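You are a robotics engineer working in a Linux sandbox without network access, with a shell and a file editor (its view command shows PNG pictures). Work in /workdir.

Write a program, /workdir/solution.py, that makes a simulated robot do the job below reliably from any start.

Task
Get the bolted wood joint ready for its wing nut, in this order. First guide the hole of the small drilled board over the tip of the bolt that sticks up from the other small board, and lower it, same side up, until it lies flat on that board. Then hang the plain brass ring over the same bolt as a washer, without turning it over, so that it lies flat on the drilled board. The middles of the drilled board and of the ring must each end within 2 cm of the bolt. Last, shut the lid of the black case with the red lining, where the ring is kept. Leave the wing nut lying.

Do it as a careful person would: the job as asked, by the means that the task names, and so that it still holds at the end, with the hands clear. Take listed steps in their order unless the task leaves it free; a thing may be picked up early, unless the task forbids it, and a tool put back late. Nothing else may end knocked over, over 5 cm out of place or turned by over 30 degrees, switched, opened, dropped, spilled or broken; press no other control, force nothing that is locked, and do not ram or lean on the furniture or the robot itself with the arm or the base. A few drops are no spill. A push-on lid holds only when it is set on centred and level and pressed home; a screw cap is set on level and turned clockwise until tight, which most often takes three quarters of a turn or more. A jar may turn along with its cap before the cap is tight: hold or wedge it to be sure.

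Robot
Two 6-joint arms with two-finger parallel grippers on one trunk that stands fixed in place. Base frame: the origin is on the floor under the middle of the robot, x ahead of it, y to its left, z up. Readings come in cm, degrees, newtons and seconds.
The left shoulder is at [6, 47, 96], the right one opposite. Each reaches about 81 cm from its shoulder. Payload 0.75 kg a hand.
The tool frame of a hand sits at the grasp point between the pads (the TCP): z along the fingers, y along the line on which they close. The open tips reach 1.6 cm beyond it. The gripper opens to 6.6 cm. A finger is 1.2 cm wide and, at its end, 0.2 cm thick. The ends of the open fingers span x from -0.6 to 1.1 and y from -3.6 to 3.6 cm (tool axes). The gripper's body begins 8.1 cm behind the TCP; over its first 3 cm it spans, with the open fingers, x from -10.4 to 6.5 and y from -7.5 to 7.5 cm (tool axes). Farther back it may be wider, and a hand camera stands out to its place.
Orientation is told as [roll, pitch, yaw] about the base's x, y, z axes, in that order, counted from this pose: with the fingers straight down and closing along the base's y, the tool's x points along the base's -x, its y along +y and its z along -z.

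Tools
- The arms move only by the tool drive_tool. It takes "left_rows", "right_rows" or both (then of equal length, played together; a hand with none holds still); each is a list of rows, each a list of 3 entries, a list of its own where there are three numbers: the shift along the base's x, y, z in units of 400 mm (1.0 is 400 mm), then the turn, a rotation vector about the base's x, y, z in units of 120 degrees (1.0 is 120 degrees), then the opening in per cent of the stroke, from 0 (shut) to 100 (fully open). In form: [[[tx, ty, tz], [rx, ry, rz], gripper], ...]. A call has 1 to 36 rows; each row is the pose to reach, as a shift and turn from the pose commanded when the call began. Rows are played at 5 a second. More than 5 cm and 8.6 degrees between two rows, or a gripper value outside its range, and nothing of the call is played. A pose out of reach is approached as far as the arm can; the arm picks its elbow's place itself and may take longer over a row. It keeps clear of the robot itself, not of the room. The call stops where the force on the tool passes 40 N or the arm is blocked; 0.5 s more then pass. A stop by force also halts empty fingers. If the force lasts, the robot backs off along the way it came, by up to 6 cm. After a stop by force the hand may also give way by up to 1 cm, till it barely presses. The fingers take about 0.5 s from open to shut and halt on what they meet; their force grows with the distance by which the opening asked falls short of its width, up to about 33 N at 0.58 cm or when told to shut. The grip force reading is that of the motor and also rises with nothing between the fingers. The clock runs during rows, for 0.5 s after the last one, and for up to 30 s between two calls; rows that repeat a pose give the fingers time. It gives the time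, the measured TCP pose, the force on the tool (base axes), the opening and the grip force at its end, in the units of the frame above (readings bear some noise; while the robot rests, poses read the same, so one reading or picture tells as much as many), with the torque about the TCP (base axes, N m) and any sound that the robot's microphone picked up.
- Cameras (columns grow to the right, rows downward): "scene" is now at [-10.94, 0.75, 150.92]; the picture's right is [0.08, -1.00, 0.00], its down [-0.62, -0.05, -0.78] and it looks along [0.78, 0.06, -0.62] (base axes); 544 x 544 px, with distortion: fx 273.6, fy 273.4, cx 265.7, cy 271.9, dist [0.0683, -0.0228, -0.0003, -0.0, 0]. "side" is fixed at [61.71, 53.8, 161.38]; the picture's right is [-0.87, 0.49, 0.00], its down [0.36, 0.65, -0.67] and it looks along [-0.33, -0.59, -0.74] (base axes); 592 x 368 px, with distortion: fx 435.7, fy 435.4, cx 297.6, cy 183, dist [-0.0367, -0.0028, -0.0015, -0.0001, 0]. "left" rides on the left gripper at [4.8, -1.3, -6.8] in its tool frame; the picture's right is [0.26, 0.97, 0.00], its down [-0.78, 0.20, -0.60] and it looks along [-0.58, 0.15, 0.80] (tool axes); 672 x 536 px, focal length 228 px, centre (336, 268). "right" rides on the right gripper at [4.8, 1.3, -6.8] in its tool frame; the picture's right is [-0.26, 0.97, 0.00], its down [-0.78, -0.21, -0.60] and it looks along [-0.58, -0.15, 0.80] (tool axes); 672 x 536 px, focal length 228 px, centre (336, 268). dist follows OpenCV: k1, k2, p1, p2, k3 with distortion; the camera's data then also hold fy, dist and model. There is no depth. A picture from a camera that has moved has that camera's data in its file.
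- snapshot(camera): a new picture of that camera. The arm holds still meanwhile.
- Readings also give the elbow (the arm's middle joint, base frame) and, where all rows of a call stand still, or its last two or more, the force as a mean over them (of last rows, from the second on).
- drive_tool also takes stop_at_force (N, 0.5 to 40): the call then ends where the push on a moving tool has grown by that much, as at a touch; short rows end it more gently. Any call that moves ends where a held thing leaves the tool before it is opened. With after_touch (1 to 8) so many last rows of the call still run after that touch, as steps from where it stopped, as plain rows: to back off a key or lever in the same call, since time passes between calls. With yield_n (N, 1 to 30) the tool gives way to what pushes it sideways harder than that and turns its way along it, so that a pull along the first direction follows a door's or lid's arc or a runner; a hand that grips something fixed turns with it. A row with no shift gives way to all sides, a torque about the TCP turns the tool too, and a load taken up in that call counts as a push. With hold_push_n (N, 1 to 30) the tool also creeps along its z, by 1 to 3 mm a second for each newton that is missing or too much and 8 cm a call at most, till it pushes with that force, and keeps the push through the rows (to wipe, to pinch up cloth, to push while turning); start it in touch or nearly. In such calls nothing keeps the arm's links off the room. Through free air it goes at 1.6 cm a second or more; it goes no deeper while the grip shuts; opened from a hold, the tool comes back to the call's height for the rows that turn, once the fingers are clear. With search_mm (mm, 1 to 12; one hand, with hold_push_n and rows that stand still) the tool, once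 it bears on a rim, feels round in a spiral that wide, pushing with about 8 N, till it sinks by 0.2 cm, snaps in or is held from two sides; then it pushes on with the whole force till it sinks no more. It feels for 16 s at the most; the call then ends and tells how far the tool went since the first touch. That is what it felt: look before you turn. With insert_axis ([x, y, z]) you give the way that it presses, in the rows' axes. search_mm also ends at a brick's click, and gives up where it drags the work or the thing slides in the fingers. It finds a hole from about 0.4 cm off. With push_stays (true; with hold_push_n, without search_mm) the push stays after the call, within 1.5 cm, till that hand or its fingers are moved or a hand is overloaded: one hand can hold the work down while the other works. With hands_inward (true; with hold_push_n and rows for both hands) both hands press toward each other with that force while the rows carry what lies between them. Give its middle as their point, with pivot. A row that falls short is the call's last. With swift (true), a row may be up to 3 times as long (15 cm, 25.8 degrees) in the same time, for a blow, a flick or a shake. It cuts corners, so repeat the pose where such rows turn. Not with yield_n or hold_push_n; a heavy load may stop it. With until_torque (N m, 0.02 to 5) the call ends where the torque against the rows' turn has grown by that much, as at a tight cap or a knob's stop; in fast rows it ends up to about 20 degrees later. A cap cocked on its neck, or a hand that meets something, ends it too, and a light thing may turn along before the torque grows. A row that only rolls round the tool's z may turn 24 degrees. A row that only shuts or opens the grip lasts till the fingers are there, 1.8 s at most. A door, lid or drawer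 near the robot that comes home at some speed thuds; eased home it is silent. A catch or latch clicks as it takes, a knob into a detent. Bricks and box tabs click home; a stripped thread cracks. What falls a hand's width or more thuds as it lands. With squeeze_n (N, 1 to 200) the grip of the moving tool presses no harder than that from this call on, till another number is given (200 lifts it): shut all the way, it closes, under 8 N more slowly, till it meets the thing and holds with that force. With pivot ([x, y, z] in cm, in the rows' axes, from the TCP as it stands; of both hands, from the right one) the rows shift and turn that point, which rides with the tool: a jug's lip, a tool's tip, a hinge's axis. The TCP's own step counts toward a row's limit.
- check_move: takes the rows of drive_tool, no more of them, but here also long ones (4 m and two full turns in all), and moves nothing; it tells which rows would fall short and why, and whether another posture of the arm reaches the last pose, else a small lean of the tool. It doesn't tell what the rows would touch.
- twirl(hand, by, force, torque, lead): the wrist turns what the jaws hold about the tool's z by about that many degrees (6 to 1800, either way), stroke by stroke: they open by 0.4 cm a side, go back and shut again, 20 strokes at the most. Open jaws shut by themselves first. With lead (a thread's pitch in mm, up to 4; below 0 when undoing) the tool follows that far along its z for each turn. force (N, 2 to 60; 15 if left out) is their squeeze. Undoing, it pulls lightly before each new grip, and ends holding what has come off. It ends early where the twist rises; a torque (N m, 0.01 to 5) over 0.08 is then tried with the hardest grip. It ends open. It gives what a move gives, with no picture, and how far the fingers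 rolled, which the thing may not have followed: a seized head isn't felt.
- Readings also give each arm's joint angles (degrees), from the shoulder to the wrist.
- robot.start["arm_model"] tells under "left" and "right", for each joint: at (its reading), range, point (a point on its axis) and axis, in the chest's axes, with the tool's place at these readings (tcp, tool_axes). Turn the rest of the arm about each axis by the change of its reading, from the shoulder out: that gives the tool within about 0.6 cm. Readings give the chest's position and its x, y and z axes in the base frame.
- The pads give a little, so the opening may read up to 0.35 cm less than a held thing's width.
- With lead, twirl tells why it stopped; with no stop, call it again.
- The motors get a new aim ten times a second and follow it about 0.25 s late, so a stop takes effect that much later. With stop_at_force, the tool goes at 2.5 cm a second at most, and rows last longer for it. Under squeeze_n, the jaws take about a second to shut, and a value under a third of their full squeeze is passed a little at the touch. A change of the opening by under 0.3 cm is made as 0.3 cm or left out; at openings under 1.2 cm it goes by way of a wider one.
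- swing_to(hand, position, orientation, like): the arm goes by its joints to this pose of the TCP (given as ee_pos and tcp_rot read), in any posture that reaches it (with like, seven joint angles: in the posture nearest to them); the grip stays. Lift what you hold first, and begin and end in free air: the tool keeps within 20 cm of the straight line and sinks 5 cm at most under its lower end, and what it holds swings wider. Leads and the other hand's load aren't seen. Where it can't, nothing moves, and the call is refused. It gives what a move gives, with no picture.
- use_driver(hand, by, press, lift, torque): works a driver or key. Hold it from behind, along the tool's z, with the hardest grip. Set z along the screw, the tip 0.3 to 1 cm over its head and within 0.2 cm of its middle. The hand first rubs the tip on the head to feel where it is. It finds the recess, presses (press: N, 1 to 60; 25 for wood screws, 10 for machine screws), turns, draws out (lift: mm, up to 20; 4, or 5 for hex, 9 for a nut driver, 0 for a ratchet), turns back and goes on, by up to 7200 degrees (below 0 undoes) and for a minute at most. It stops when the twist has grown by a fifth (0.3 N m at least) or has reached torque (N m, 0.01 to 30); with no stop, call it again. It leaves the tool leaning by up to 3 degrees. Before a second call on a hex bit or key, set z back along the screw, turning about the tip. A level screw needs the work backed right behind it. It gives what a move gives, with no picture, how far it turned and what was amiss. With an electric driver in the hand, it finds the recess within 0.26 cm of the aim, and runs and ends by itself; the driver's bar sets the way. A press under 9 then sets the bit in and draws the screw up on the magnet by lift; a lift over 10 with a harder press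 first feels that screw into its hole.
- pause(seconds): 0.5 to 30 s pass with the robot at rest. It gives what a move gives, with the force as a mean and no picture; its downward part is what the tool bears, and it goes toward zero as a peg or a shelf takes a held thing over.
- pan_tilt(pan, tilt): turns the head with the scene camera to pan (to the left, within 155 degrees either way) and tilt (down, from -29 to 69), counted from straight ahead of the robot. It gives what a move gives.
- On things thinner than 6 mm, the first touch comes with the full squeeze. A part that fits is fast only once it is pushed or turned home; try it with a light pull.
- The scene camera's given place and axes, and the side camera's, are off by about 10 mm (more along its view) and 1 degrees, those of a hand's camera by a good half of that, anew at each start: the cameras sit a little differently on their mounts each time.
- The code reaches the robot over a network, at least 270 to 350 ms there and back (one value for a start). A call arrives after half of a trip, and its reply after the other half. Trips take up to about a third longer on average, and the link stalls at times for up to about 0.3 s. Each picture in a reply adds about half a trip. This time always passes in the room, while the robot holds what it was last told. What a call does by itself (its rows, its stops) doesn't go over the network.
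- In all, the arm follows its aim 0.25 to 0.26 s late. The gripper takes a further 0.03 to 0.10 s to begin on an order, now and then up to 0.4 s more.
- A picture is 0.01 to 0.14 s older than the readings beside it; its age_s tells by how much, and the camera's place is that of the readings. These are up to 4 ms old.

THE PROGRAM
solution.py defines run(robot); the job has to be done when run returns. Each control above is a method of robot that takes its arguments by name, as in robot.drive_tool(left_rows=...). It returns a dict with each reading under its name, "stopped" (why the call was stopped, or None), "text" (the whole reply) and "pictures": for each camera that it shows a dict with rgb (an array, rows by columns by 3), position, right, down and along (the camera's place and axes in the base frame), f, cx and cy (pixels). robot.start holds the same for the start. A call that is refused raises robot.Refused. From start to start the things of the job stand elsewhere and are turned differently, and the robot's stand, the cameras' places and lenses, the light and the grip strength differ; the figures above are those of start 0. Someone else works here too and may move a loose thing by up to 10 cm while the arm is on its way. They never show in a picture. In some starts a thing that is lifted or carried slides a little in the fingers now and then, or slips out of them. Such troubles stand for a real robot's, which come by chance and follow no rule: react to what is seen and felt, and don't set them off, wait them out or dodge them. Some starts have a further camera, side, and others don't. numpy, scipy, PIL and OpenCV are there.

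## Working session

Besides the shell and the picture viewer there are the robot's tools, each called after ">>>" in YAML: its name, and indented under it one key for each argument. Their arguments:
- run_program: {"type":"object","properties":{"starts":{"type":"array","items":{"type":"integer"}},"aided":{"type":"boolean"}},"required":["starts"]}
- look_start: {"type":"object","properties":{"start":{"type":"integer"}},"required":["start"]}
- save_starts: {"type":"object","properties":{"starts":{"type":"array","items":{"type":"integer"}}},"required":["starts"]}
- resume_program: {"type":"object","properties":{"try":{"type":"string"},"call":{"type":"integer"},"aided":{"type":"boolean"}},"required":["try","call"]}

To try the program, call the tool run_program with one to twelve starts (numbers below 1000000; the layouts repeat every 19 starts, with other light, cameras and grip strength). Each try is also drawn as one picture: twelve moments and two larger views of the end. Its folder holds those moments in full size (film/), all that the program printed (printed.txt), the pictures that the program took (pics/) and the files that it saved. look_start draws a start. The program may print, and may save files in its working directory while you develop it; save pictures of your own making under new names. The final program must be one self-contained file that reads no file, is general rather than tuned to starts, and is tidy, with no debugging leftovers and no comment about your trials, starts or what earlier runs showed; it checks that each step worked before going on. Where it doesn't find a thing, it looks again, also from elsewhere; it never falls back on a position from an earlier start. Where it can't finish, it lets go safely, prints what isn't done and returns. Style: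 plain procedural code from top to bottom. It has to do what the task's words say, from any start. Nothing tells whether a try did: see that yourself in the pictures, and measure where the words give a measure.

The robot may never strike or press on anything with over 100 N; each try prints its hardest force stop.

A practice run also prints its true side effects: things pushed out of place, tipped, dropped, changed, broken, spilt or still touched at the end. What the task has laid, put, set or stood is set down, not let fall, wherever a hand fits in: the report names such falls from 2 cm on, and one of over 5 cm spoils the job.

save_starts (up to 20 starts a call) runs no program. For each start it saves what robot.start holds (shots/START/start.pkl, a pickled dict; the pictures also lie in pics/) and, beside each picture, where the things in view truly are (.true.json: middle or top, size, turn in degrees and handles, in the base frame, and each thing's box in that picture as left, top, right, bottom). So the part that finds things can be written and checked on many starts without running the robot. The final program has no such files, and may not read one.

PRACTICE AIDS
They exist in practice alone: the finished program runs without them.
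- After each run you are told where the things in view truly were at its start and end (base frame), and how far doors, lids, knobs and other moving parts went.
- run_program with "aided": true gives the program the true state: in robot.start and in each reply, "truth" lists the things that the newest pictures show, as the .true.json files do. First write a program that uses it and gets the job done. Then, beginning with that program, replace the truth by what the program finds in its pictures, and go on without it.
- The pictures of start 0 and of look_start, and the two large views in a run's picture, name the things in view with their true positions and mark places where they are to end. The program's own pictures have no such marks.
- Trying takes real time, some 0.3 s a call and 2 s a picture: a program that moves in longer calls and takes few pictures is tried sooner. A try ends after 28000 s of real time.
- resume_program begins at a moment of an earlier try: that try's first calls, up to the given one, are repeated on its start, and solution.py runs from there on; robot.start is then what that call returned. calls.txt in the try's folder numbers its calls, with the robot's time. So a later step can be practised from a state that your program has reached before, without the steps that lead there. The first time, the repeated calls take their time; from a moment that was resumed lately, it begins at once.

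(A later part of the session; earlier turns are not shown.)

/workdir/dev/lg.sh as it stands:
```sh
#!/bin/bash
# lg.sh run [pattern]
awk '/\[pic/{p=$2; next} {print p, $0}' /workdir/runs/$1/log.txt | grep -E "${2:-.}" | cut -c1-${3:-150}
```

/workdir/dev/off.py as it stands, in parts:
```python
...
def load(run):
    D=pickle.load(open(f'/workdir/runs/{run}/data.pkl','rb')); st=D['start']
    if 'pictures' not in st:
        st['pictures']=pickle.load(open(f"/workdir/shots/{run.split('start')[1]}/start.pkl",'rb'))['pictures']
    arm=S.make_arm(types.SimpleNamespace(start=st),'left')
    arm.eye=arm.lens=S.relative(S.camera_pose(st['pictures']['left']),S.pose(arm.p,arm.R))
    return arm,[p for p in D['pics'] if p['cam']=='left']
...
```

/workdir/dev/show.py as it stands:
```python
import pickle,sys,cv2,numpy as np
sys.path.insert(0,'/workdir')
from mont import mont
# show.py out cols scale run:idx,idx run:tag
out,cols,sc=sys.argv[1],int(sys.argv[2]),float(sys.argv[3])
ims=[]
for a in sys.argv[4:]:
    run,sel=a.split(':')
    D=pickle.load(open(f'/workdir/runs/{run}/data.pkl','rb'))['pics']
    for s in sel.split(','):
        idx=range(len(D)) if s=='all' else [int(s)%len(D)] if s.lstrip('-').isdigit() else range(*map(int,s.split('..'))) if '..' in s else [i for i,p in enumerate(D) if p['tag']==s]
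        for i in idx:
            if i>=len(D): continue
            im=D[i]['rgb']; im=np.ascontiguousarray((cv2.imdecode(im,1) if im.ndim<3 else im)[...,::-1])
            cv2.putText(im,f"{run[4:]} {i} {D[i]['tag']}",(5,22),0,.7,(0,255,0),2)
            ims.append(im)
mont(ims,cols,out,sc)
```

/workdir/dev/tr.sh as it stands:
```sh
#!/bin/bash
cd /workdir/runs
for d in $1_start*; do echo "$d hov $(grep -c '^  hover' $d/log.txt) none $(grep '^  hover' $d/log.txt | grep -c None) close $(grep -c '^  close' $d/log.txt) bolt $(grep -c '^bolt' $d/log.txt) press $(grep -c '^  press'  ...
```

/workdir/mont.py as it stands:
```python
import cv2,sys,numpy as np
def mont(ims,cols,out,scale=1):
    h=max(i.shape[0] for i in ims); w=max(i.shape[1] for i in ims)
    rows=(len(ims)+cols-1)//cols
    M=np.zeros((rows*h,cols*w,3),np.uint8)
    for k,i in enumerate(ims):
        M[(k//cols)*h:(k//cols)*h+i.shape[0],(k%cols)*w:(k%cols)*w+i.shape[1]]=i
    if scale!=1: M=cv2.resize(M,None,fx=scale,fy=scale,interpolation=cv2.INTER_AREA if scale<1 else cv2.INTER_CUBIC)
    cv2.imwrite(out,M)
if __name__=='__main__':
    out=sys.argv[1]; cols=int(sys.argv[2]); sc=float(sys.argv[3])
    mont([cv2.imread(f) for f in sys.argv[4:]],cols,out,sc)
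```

```bash
cd /workdir; dev/tr.sh 014 2>&1 | cut -c1-260
```

```text
014_start12 hov 4 none 1 close 9 bolt 1 press 6  [-0.61  1.41  0.44]
014_start13 hov 3 none 1 close 20 bolt 1 press 4  [ 1.08 -0.96  0.08]
20 TROUBLE the joint is not where it was 95.4 [40.84 12.94 89.47] 5.02  {centre: [45.8, 10.2, 82.8], yaw: -86.0, tilt: 0, foot_top_z: [81.9, 83.8]} {centre: [41.7, 12.4, 88.5], yaw: -71.0, tilt: 1, foot_top_z: [87.9, 89.1]}
28 TROUBLE the hand could not close in 130.7 [37.04 -9.27 86.61] 6.59  {centre: [45.8, 10.2, 82.8], yaw: -86.0, tilt: 0, foot_top_z: [81.9, 83.8]} {centre: [37.7, -10.1, 85.4], yaw: -94.0, tilt: 2, foot_top_z: [84.7, 86.1]}
36 TROUBLE the hand could not close in 160.0 [37.15 -9.26 86.47] 6.59  {centre: [45.8, 10.2, 82.8], yaw: -86.0, tilt: 0, foot_top_z: [81.9, 83.8]} {centre: [37.8, -10.1, 85.4], yaw: -94.0, tilt: 2, foot_top_z: [84.7, 86.1]}
45 TROUBLE the joint is not where it was 196.8 [40.75 12.86 89.46] 4.99  {centre: [45.8, 10.2, 82.8], yaw: -86.0, tilt: 0, foot_top_z: [81.9, 83.8]} {centre: [41.7, 12.3, 88.3], yaw: -74.0, tilt: 3, foot_top_z: [87.6, 89.0]}
54 TROUBLE the joint is not where it was 240.7 [40.82 12.93 89.47] 4.94  {centre: [45.8, 10.2, 82.8], yaw: -86.0, tilt: 0, foot_top_z: [81.9, 83.8]} {centre: [41.8, 12.4, 88.3], yaw: -76.0, tilt: 7, foot_top_z: [87.2, 89.3]}
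014_start16 hov 3 none 1 close 8 bolt 1 press 7  [ 5.34  2.12 -2.97]
5 TROUBLE the hand could not close in 26.0 [39.02 17.12 86.94] 6.6  {centre: [40.4, 12.7, 80.9], yaw: -89.0, tilt: 0, foot_top_z: [80.0, 81.9]} {centre: [37.9, -10.3, 85.4], yaw: -90.0, tilt: 0, foot_top_z: [84.9, 86.0]}
014_start19 hov 6 none 1 close 7 bolt 1 press 4  [ 2.07 -2.24 -2.46]
014_start20 hov 8 none 1 close 9 bolt 1 press 5  [ 0.33  2.23 -3.  ]
014_start26 hov 5 none 1 close 7 bolt 1 press 5  [ 4.01 -1.64 -2.5 ]
014_start27 hov 4 none 0 close 16 bolt 1 press 5  [-0.6  -1.91  0.12]
27 TROUBLE the thing did not go down 105.7 [47.37  3.33 85.07] 5.04  {centre: [47.3, 2.7, 82.8], yaw: -105.0, tilt: 0, foot_top_z: [81.9, 83.8]} {centre: [43.7, 4.9, 89.1], yaw: -75.0, tilt: 0, foot_top_z: [88.5, 89.7]}
014_start28 hov 5 none 0 close 20 bolt 1 press 0  [ 0.44 -1.8  -1.21]
22 TROUBLE the joint is not where it was 98.9 [41.09  4.08 89.37] 5.04  {centre: [46.0, 0.5, 82.8], yaw: -112.0, tilt: 0, foot_top_z: [81.9, 83.8]} {centre: [41.7, 2.7, 88.8], yaw: -76.0, tilt: 1, foot_top_z: [88.2, 89.4]}
31 TROUBLE the joint is not where it was 139.8 [41.16  4.23 89.14] 5.04  {centre: [46.0, 0.5, 82.8], yaw: -112.0, tilt: 0, foot_top_z: [81.9, 83.8]} {centre: [41.7, 2.9, 88.6], yaw: -76.0, tilt: 1, foot_top_z: [87.9, 89.2]}
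40 TROUBLE the joint is not where it was 180.6 [41.09  4.21 89.38] 5.04  {centre: [46.0, 0.5, 82.8], yaw: -112.0, tilt: 0, foot_top_z: [81.9, 83.8]} {centre: [41.7, 2.9, 88.8], yaw: -76.0, tilt: 2, foot_top_z: [88.1, 89.4]}
49 TROUBLE the joint is not where it was 222.9 [40.9   4.15 89.48] 5.04  {centre: [46.0, 0.5, 82.8], yaw: -112.0, tilt: 0, foot_top_z: [81.9, 83.8]} {centre: [41.5, 2.8, 88.8], yaw: -77.0, tilt: 1, foot_top_z: [88.2, 89.4]}
59 TROUBLE the joint is not where it was 264.6 [41.34  4.14 89.28] 5.03  {centre: [46.0, 0.5, 82.8], yaw: -112.0, tilt: 0, foot_top_z: [81.9, 83.8]} {centre: [41.8, 2.9, 88.7], yaw: -77.0, tilt: 2, foot_top_z: [88.1, 89.4]}
014_start33 hov 3 none 1 close 9 bolt 1 press 9  [-1.44 -0.3   0.85]
014_start34 hov 9 none 6 close 10 bolt 2 press 5  [ 1.35  1.5  -0.71]
32 TROUBLE the joint is not where it was 124.3 [36.31  7.92 89.31] 5.05  {centre: [41.4, 5.8, 82.8], yaw: -114.0, tilt: 0, foot_top_z: [81.9, 83.8]} {centre: [37.6, 8.2, 88.3], yaw: -73.0, tilt: 1, foot_top_z: [87.7, 88.9]}
014_start36 hov 0 none 0 close 24 bolt 5 press 0  [ 4.49 -2.78 -2.66]
9 TROUBLE the left arm does not reach [51.8, 5.5, 89.2] 42.2 [49.35 19.4  89.52] 4.95  {centre: [50.0, 18.8, 88.9], yaw: -102.0, tilt: 1, foot_top_z: [87.8, 89.9]} {centre: [42.9, -10.3, 85.4], yaw: -90.0, tilt: 0, foot_top_z: [84.9, 86.0]}
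17 TROUBLE the left arm does not reach [51.6, 5.7, 89.2] 73.0 [49.61 19.31 89.51] 4.95  {centre: [50.4, 18.6, 88.8], yaw: -101.0, tilt: 1, foot_top_z: [87.8, 89.9]} {centre: [42.9, -10.3, 85.4], yaw: -90.0, tilt: 0, foot_top_z: [84.9, 86.0]}
26 TROUBLE the left arm does not reach [52.1, 5.8, 89.2] 107.9 [44.17 24.11 89.75] 4.95  {centre: [44.8, 23.5, 89.0], yaw: -102.0, tilt: 1, foot_top_z: [88.0, 90.1]} {centre: [42.9, -10.3, 85.4], yaw: -90.0, tilt: 0, foot_top_z: [84.9, 86.0]}
34 TROUBLE the left arm does not reach [51.8, 5.8, 89.2] 139.9 [49.94 19.72 89.33] 4.95  {centre: [50.6, 19.0, 88.7], yaw: -102.0, tilt: 0, foot_top_z: [87.7, 89.7]} {centre: [42.9, -10.3, 85.4], yaw: -90.0, tilt: 0, foot_top_z: [84.9, 86.0]}
43 TROUBLE the left arm does not reach [52.1, 5.6, 89.3] 173.7 [43.67 24.41 89.81] 4.95  {centre: [44.5, 23.8, 89.1], yaw: -102.0, tilt: 1, foot_top_z: [88.0, 90.1]} {centre: [42.9, -10.3, 85.4], yaw: -90.0, tilt: 0, foot_top_z: [84.9, 86.0]}
50 TROUBLE stopped in row 6 (left hand): the held thing left the tool 201.1 [44.46 24.25 88.66] 0.0  {centre: [45.0, 23.6, 80.9], yaw: -89.0, tilt: 0, foot_top_z: [80.0, 81.9]} {centre: [42.9, -10.3, 85.4], yaw: -90.0, tilt: 0, foot_top_z: [84.9, 86.0]}
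014_start52 hov 13 none 1 close 7 bolt 1 press 5  [-1.74 -0.43  0.57]
```

```bash
cd /workdir; python3 dev/show.py v/a.png 3 0.8 014_start13:19,44 014_start28:21,30 014_start34:31 014_start27:25; dev/lg.sh 014_start28 "board 14.0 2.4|held ring|TROUBLE" 170 | head -40
```

```text
16     board 14.0 2.4 [45.96  1.02 83.45] 0.0 [1. 1. 1. 1.] [1. 1. 1. 1.] 0.15
22   held ring [ 0.17  0.   -0.08] [-1.35  0.78] [0.88]
22     board 14.0 2.4 [47.13  1.   83.42] -0.02 [1.   0.92 0.33 0.5 ] [1. 1. 1. 1.] 0.12
22     board 14.0 2.4 [47.13  1.   83.42] -0.03 [0.92 1.   0.5  0.33] [1. 1. 1. 1.] 0.12
22 TROUBLE the joint is not where it was 98.9 [41.09  4.08 89.37] 5.04  {'name': 'drilled board', 'centre': [46.0, 0.5, 82.8], 'size': [5.0, 14.0, 1.9], 'yaw': -112.0, 't
24     board 14.0 2.4 [45.97  1.02 83.46] 0.01 [1. 1. 1. 1.] [1. 1. 1. 1.] 0.16
31   held ring [ 0.21  0.02 -0.14] [-1.21  0.8 ] [0.91]
31     board 14.0 2.4 [47.1   1.03 83.14] -0.31 [0.92 0.33 0.33 1.  ] [1. 1. 1. 1.] 0.14
31 TROUBLE the joint is not where it was 139.8 [41.16  4.23 89.14] 5.04  {'name': 'drilled board', 'centre': [46.0, 0.5, 82.8], 'size': [5.0, 14.0, 1.9], 'yaw': -112.0, '
33     board 14.0 2.4 [45.98  1.02 83.46] 0.01 [1. 1. 1. 1.] [1. 1. 1. 1.] 0.17
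40   held ring [ 0.23  0.01 -0.1 ] [-1.01  0.91] [0.94]
40     board 14.0 2.4 [47.09  0.99 83.18] -0.27 [0.92 0.25 0.33 1.  ] [1. 1. 1. 1.] 0.13
40     board 14.0 2.4 [47.09  0.99 83.18] -0.27 [0.25 0.92 1.   0.33] [1. 1. 1. 1.] 0.13
40     board 14.0 2.4 [47.22  0.94 83.64] 0.19 [0.   0.42 0.83 0.67] [1. 1. 1. 1.] 0.13
40 TROUBLE the joint is not where it was 180.6 [41.09  4.21 89.38] 5.04  {'name': 'drilled board', 'centre': [46.0, 0.5, 82.8], 'size': [5.0, 14.0, 1.9], 'yaw': -112.0, '
42     board 14.0 2.4 [45.98  1.05 83.47] 0.02 [1. 1. 1. 1.] [1. 1. 1. 1.] 0.17
49   held ring [ 0.25  0.02 -0.12] [-1.5   0.74] [0.88]
49     board 14.0 2.4 [46.87  1.11 83.3 ] -0.15 [0.83 0.92 0.33 1.  ] [1. 1. 1. 1.] 0.16
49     board 14.0 2.4 [46.87  1.11 83.3 ] -0.15 [0.92 0.83 1.   0.33] [1. 1. 1. 1.] 0.15
49 TROUBLE the joint is not where it was 222.9 [40.9   4.15 89.48] 5.04  {'name': 'drilled board', 'centre': [46.0, 0.5, 82.8], 'size': [5.0, 14.0, 1.9], 'yaw': -112.0, '
51     board 14.0 2.4 [45.95  1.03 83.45] 0.0 [1. 1. 1. 1.] [1. 1. 1. 1.] 0.16
59   held ring [ 0.2   0.02 -0.09] [-1.29  0.28] [0.94]
59     board 14.0 2.4 [47.15  1.02 83.41] -0.04 [0.83 0.75 0.5  0.5 ] [1. 1. 1. 1.] 0.13
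59     board 14.0 2.4 [47.19  1.01 83.4 ] -0.05 [0.75 0.92 0.5  0.5 ] [1. 1. 1. 1.] 0.13
59     board 14.0 2.4 [47.07  0.56 83.26] -0.19 [0.33 0.4  1.   0.33] [1.   0.83 1.   0.5 ] 0.13
59 TROUBLE the joint is not where it was 264.6 [41.34  4.14 89.28] 5.03  {'name': 'drilled board', 'centre': [46.0, 0.5, 82.8], 'size': [5.0, 14.0, 1.9], 'yaw': -112.0, '
```

View /workdir/v/a.png

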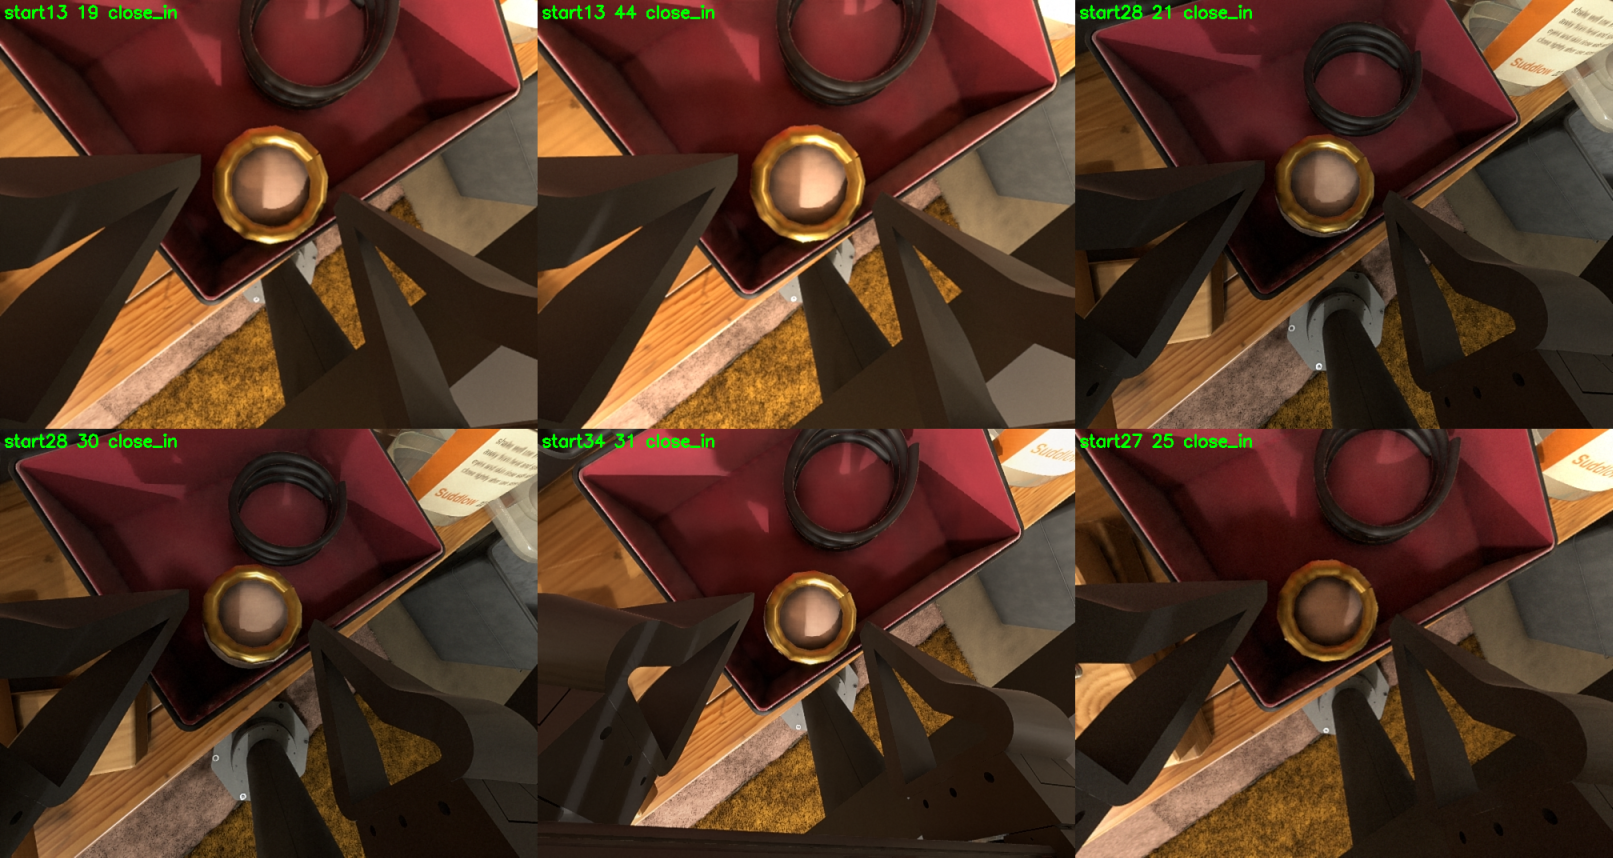

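```bash
cd /workdir; python3 dev/show.py v/a.png 3 0.8 014_start13:20,45 014_start28:22,31 014_start34:32 014_start27:26; dev/lg.sh 014_start27 "." 200 | sed -n '/held ring/,+14p' | head -30
```

```text
27   held ring [ 0.33 -0.02 -0.39] [ 0.76 -0.38] [0.84]
27     board 14.0 2.4 [47.85  3.14 83.39] -0.1 [0.8  0.83 0.5  1.  ] [0.83 1.   1.   1.  ] 0.09
27   lower 0.79 ('true', array([-0.1 ,  0.  ,  4.35]), 0)
27   lower 0.78 ('true', array([-0.1 ,  0.  ,  4.35]), 0)
27   lower 0.77 ('true', array([-0.1 ,  0.  ,  4.35]), 0)
27 TROUBLE the thing did not go down 105.7 [47.37  3.33 85.07] 5.04  {'name': 'drilled board', 'centre': [47.3, 2.7, 82.8], 'size': [5.0, 14.0, 1.9], 'yaw': -105.0, 'tilt': 0, 'foot_top_z': [81.9, 83.
29     board 14.0 2.4 [46.77  1.03 83.55] 0.06 [0.3  1.   0.83 1.  ] [0.83 1.   1.   1.  ] 0.18
29     board 14.0 2.4 [46.77  1.03 83.55] 0.06 [1.   0.3  1.   0.83] [1.   0.83 1.   1.  ] 0.15
29     board 14.0 2.4 [48.89 -1.66 82.64] -0.85 [0.42 0.09 0.17 0.  ] [1.   0.92 1.   0.67] 0.07
30     board 14.0 2.4 [46.3   1.32 84.14] 0.66 [1.  0.9 0.  1. ] [0.83 0.83 0.   1.  ] 0.26
31     board 14.0 2.4 [46.74  0.79 83.56] 0.07 [1.   0.83 1.   1.  ] [1. 1. 1. 1.] 0.16
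32     ring [(array([46.92,  0.9 , 84.15]), 0.29, 1.0), (array([ 43.18, -10.01,  84.84]), 0.9, 1.0)]
32   ring laid [ -3.56 -10.8    0.88]
34     case [ 47.54 -14.34  84.83] [1.] [0.92]
34     ring [(array([43.64, -9.74, 84.48]), 0.9, 1.0)]
38   held ring [ 0.21 -0.01 -0.35] [0.45 0.11] [0.88]
38     board 14.0 2.4 [46.74  0.8  83.58] 0.1 [0.8  0.67 0.5  1.  ] [0.83 1.   1.   1.  ] 0.16
38   lower 0.23 ('true', array([0.  , 0.1 , 4.35]), 0)
40     board 14.0 2.4 [46.7   0.68 83.53] 0.05 [0.92 0.75 1.   1.  ] [1. 1. 1. 1.] 0.22
41     ring [(array([46.88,  0.59, 84.01]), 0.98, 1.0), (array([46.88,  0.59, 84.01]), 0.98, 1.0)]
41   ring laid [ 0.18 -0.09  0.07]
42   open True
42     case [ 47.7  -13.98  84.7 ] [1.] [1.]
42 case again [ 0.16  0.36 -0.13]
43   press [ 41.72 -13.11  89.73] [1.1, 1.7, 6.1] 
43   press [ 41.78 -13.07  89.12] [1.3, 1.7, 6.0] 
43   press [ 41.73 -13.08  88.68] [1.4, 2.2, 8.2] 
43   press [ 41.74 -13.05  88.45] [1.1, 2.9, 10.8] 
43   press [ 41.76 -13.02  88.13] [-0.4, 0.8, 14.6] click
```

View /workdir/v/a.png

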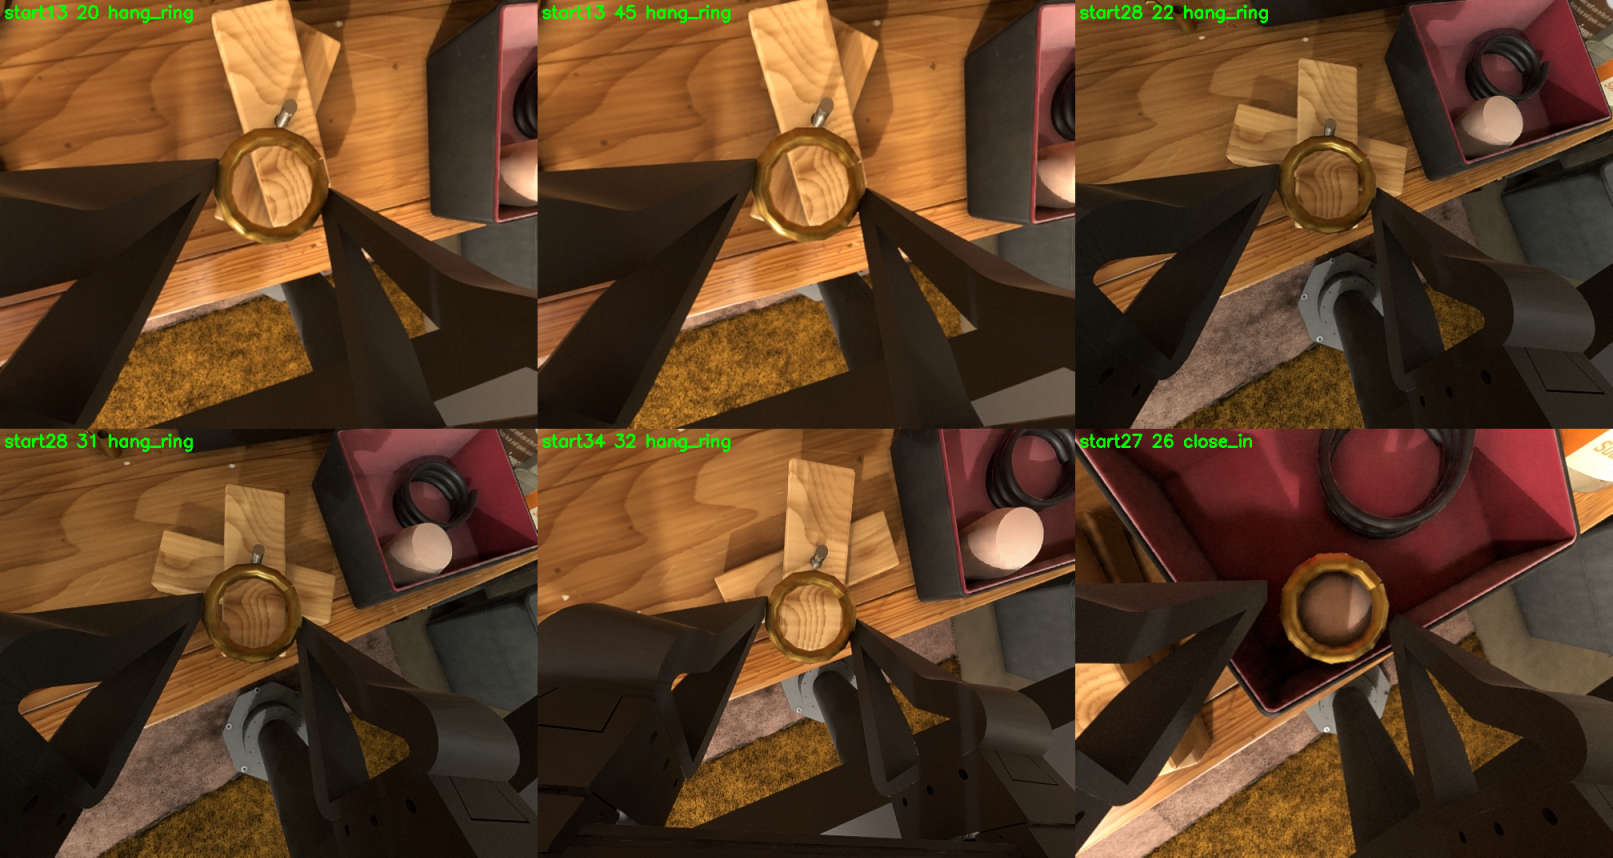

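```bash
cd /workdir; python3 - <<'E'
import pickle,numpy as np
np.set_printoptions(precision=2,suppress=True,linewidth=200)
D=pickle.load(open('runs/014_start27/data.pkl','rb'))
for i,p in enumerate(D['pics']):
    if 14<i<42:
        t={x['name']:x for x in p['read'].get('truth',[])}
        print(i,p['tag'],p['last']['t'],p['last']['left_ee_pos'],[ (t[n]['centre'],t[n]['yaw']) for n in ('drilled board','board with bolt','brass ring') if n in t])
for m in D['moves']:
    if 95<m[-1]<120: print(m[0],m[-2],m[-1],m[-3],m[-5],m[2]-m[5])
E
grep -n "" runs/014_start27/calls.txt | sed -n 60,90p | cut -c1-200
```

```text
15 search 65.3 [42.73, 5.29, 92.92] [([47.3, 2.7, 82.8], -105.0), ([47.2, 2.7, 83.1], 162.0), ([42.9, -10.3, 85.4], -90.0)]
16 search 67.8 [42.79, 5.12, 97.58] [([47.3, 2.7, 82.8], -105.0), ([47.2, 2.7, 83.1], 162.0), ([42.9, -10.3, 85.4], -90.0)]
17 sight_case 70.8 [38.66, -7.75, 97.14] [([47.3, 2.7, 82.8], -105.0), ([47.2, 2.7, 83.1], 162.0), ([42.9, -10.3, 85.4], -90.0)]
18 close_in 73.4 [43.01, -8.99, 89.97] [([47.3, 2.7, 82.8], -105.0), ([47.2, 2.7, 83.1], 162.0), ([42.9, -10.3, 85.4], -90.0)]
19 close_in 75.6 [42.64, -9.28, 87.77] [([47.3, 2.7, 82.8], -105.0), ([47.2, 2.7, 83.1], 162.0), ([42.9, -10.3, 85.4], -90.0)]
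20 close_in 77.8 [42.6, -9.24, 85.82] [([47.3, 2.7, 82.8], -105.0), ([47.2, 2.7, 83.1], 162.0), ([42.9, -10.3, 85.4], -90.0)]
21 close_in 79.6 [42.74, -9.41, 86.36] [([47.3, 2.7, 82.8], -105.0), ([47.2, 2.7, 83.1], 162.0), ([42.9, -10.3, 85.4], -90.0)]
22 close_in 81.4 [42.67, -9.29, 85.91] [([47.3, 2.7, 82.8], -105.0), ([47.2, 2.7, 83.1], 162.0), ([42.9, -10.3, 85.4], -90.0)]
23 close_in 83.2 [42.67, -9.44, 86.45] [([47.3, 2.7, 82.8], -105.0), ([47.2, 2.7, 83.1], 162.0), ([42.9, -10.3, 85.4], -90.0)]
24 close_in 85.0 [42.64, -9.25, 85.72] [([47.3, 2.7, 82.8], -105.0), ([47.2, 2.7, 83.1], 162.0), ([42.9, -10.3, 85.4], -90.0)]
25 close_in 86.8 [42.59, -9.42, 86.55] [([47.3, 2.7, 82.8], -105.0), ([47.2, 2.7, 83.1], 162.0), ([42.9, -10.3, 85.4], -90.0)]
26 close_in 88.6 [42.69, -9.2, 85.94] [([47.3, 2.7, 82.8], -105.0), ([47.2, 2.7, 83.1], 162.0), ([42.9, -10.3, 85.4], -90.0)]
27 hang_ring 96.7 [43.14, 5.79, 89.37] [([47.3, 2.7, 82.8], -105.0), ([47.2, 2.7, 83.1], 162.0), ([43.7, 4.9, 89.1], -75.0)]
28 achieve 105.7 [47.37, 3.33, 85.07] [([47.4, 2.5, 82.8], -105.0), ([47.3, 2.6, 83.1], 162.0), ([47.9, 2.4, 84.8], -75.0)]
29 search 122.4 [43.31, 5.4, 92.27] [([46.3, 0.3, 82.8], -104.0), ([46.3, 0.4, 83.1], 162.0), ([42.9, -10.1, 85.4], -91.0)]
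30 search 128.8 [38.05, 14.07, 99.3] [([46.3, 0.3, 82.8], -104.0), ([46.3, 0.4, 83.1], 162.0), ([42.9, -10.1, 85.4], -91.0)]
31 search 132.0 [41.65, 3.63, 92.59] [([46.3, 0.3, 82.8], -104.0), ([46.3, 0.4, 83.1], 162.0), ([42.9, -10.1, 85.4], -91.0)]
32 ring_is_on 132.0 [41.65, 3.63, 92.59] [([46.3, 0.3, 82.8], -104.0), ([46.3, 0.4, 83.1], 162.0), ([42.9, -10.1, 85.4], -91.0)]
33 search 135.0 [41.87, 3.52, 97.94] [([46.3, 0.3, 82.8], -104.0), ([46.3, 0.4, 83.1], 162.0), ([42.9, -10.1, 85.4], -91.0)]
34 sight_case 137.8 [38.42, -7.34, 97.15] [([46.3, 0.3, 82.8], -104.0), ([46.3, 0.4, 83.1], 162.0), ([42.9, -10.1, 85.4], -91.0)]
35 close_in 140.4 [42.86, -8.97, 89.94] [([46.3, 0.3, 82.8], -104.0), ([46.3, 0.4, 83.1], 162.0), ([42.9, -10.1, 85.4], -91.0)]
36 close_in 142.6 [42.75, -9.23, 87.85] [([46.3, 0.3, 82.8], -104.0), ([46.3, 0.4, 83.1], 162.0), ([42.9, -10.1, 85.4], -91.0)]
37 close_in 144.8 [42.59, -9.16, 86.33] [([46.3, 0.3, 82.8], -104.0), ([46.3, 0.4, 83.1], 162.0), ([42.9, -10.1, 85.4], -91.0)]
38 hang_ring 152.7 [42.02, 3.67, 89.69] [([46.3, 0.3, 82.8], -104.0), ([46.3, 0.4, 83.1], 162.0), ([42.5, 2.8, 88.9], -78.0)]
39 set_down 158.2 [46.09, 1.16, 85.15] [([46.3, 0.3, 82.8], -104.0), ([46.3, 0.4, 83.1], 162.0), ([46.6, 0.3, 84.4], -78.0)]
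40 search 166.7 [42.31, 3.2, 92.77] [([46.3, 0.1, 82.8], -104.0), ([46.2, 0.2, 83.1], 163.0), ([46.5, 0.1, 84.2], -79.0)]
41 ring_is_on 166.7 [42.31, 3.2, 92.77] [([46.3, 0.1, 82.8], -104.0), ([46.2, 0.2, 83.1], 163.0), ([46.5, 0.1, 84.2], -79.0)]
left carry 95.5 True 8 [-0.24  1.21 -0.08  0.06 -0.46  0.11]
left carry 96.7 True 1 [ 0.06 -0.21  0.15 -0.11 -0.16 -0.06]
left carry 98.9 True 3 [ 0.01  0.16 -0.84  0.17  0.75 -0.4 ]
left set_down 102.0 True 10 [ 0.04  1.03  0.14  0.08  0.07 -0.02]
left set_down 103.8 True 4 [ 0.03  1.02  0.03  0.21  0.38 -0.22]
left set_down 105.7 True 4 [ 0.09  0.97  0.19 -0.1   0.14 -0.18]
left achieve 108.1 True 5 [-0.19 -2.66 -0.91 -0.16 -0.56  0.63]
left achieve 110.5 True 8 [ 0.14 -0.1  -0.56 -0.12  0.59  0.04]
left achieve 112.4 True 5 [-0.01  0.16  0.13 -0.07 -0.59 -0.04]
left rise 116.7 True 5 [-0.04 -1.08  2.17 -0.3  -0.93  0.31]
left rise 118.5 True 4 [-0.04  0.23 -1.28  0.04  1.15 -0.05]
60:60 85.3 s snapshot
61:61 86.8 s drive_tool
62:62 87.1 s snapshot
63:63 88.6 s drive_tool
64:64 88.9 s snapshot
65:65 91.0 s drive_tool
66:66 92.8 s drive_tool
67:67 95.5 s drive_tool
68:68 96.7 s drive_tool
69:69 97.1 s snapshot
70:70 98.9 s drive_tool
71:71 102.0 s drive_tool
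72:72 103.8 s drive_tool
73:73 105.7 s drive_tool
74:74 106.0 s snapshot
75:75 108.1 s drive_tool
76:76 110.5 s drive_tool
77:77 112.4 s drive_tool
78:78 114.7 s drive_tool
79:79 116.7 s drive_tool
80:80 118.5 s drive_tool
81:81 121.2 s drive_tool
82:82 122.4 s drive_tool
83:83 122.8 s snapshot
84:84 125.3 s drive_tool
85:85 127.5 s drive_tool
86:86 128.8 s drive_tool
87:87 129.1 s snapshot
88:88 132.0 s drive_tool
89:89 132.3 s snapshot
90:90 133.0 s snapshot
```

```bash
cd /workdir; tail -12 runs/014_start28/calls.txt | cut -c1-260; cat runs/014_start28/printed.txt | cut -c1-400; dev/lg.sh 014_start28 . 200 | tail -12; python3 dev/show.py v/a.png 3 0.8 014_start28:-3,-2,-1 014_start27:27,28,29
```

```text
171 260.3 s drive_tool
172 263.4 s drive_tool
173 264.6 s drive_tool
174 265.0 s snapshot
175 265.7 s snapshot
176 267.0 s drive_tool
177 269.9 s drive_tool
178 271.6 s drive_tool
179 273.8 s drive_tool
180 275.9 s drive_tool
181 277.8 s drive_tool
182 279.2 s drive_tool
Not done: the ring is not on the bolt; the lid is not shut (the left hand was stopped: stopped in row 2 (left hand): the force on the tool passed its limit at 40 N (the readings are from after the stop); the commanded pose is now the measured one).
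56   close 1.8 [ 42.87 -15.    85.1 ] [0.64 0.41] [ 0.07  0.08 -0.26]
57     ring [(array([ 42.91, -15.04,  85.19]), 0.86, 1.0), (array([ 42.9 , -15.05,  85.19]), 0.86, 1.0)]
57   close 0 [ 42.91 -15.04  85.19] [1.43 0.81] [ 0.01 -0.23  0.06]
58     ring [(array([ 42.9 , -15.05,  85.14]), 0.86, 1.0), (array([ 42.89, -15.05,  85.15]), 0.83, 1.0)]
58   close 0 [ 42.9  -15.05  85.14] [1.87 1.05] [-0.09  0.01  0.04]
58   ring true [ 0.2   0.55 -0.26] -0.35
58   grip 5.03
59   held ring [ 0.2   0.02 -0.09] [-1.29  0.28] [0.94]
59     board 14.0 2.4 [47.15  1.02 83.41] -0.04 [0.83 0.75 0.5  0.5 ] [1. 1. 1. 1.] 0.13
59     board 14.0 2.4 [47.19  1.01 83.4 ] -0.05 [0.75 0.92 0.5  0.5 ] [1. 1. 1. 1.] 0.13
59     board 14.0 2.4 [47.07  0.56 83.26] -0.19 [0.33 0.4  1.   0.33] [1.   0.83 1.   0.5 ] 0.13
59 TROUBLE the joint is not where it was 264.6 [41.34  4.14 89.28] 5.03  {'name': 'drilled board', 'centre': [46.0, 0.5, 82.8], 'size': [5.0, 14.0, 1.9], 'yaw': -112.0, 'tilt': 0, 'foot_top_z': [81.9,
```

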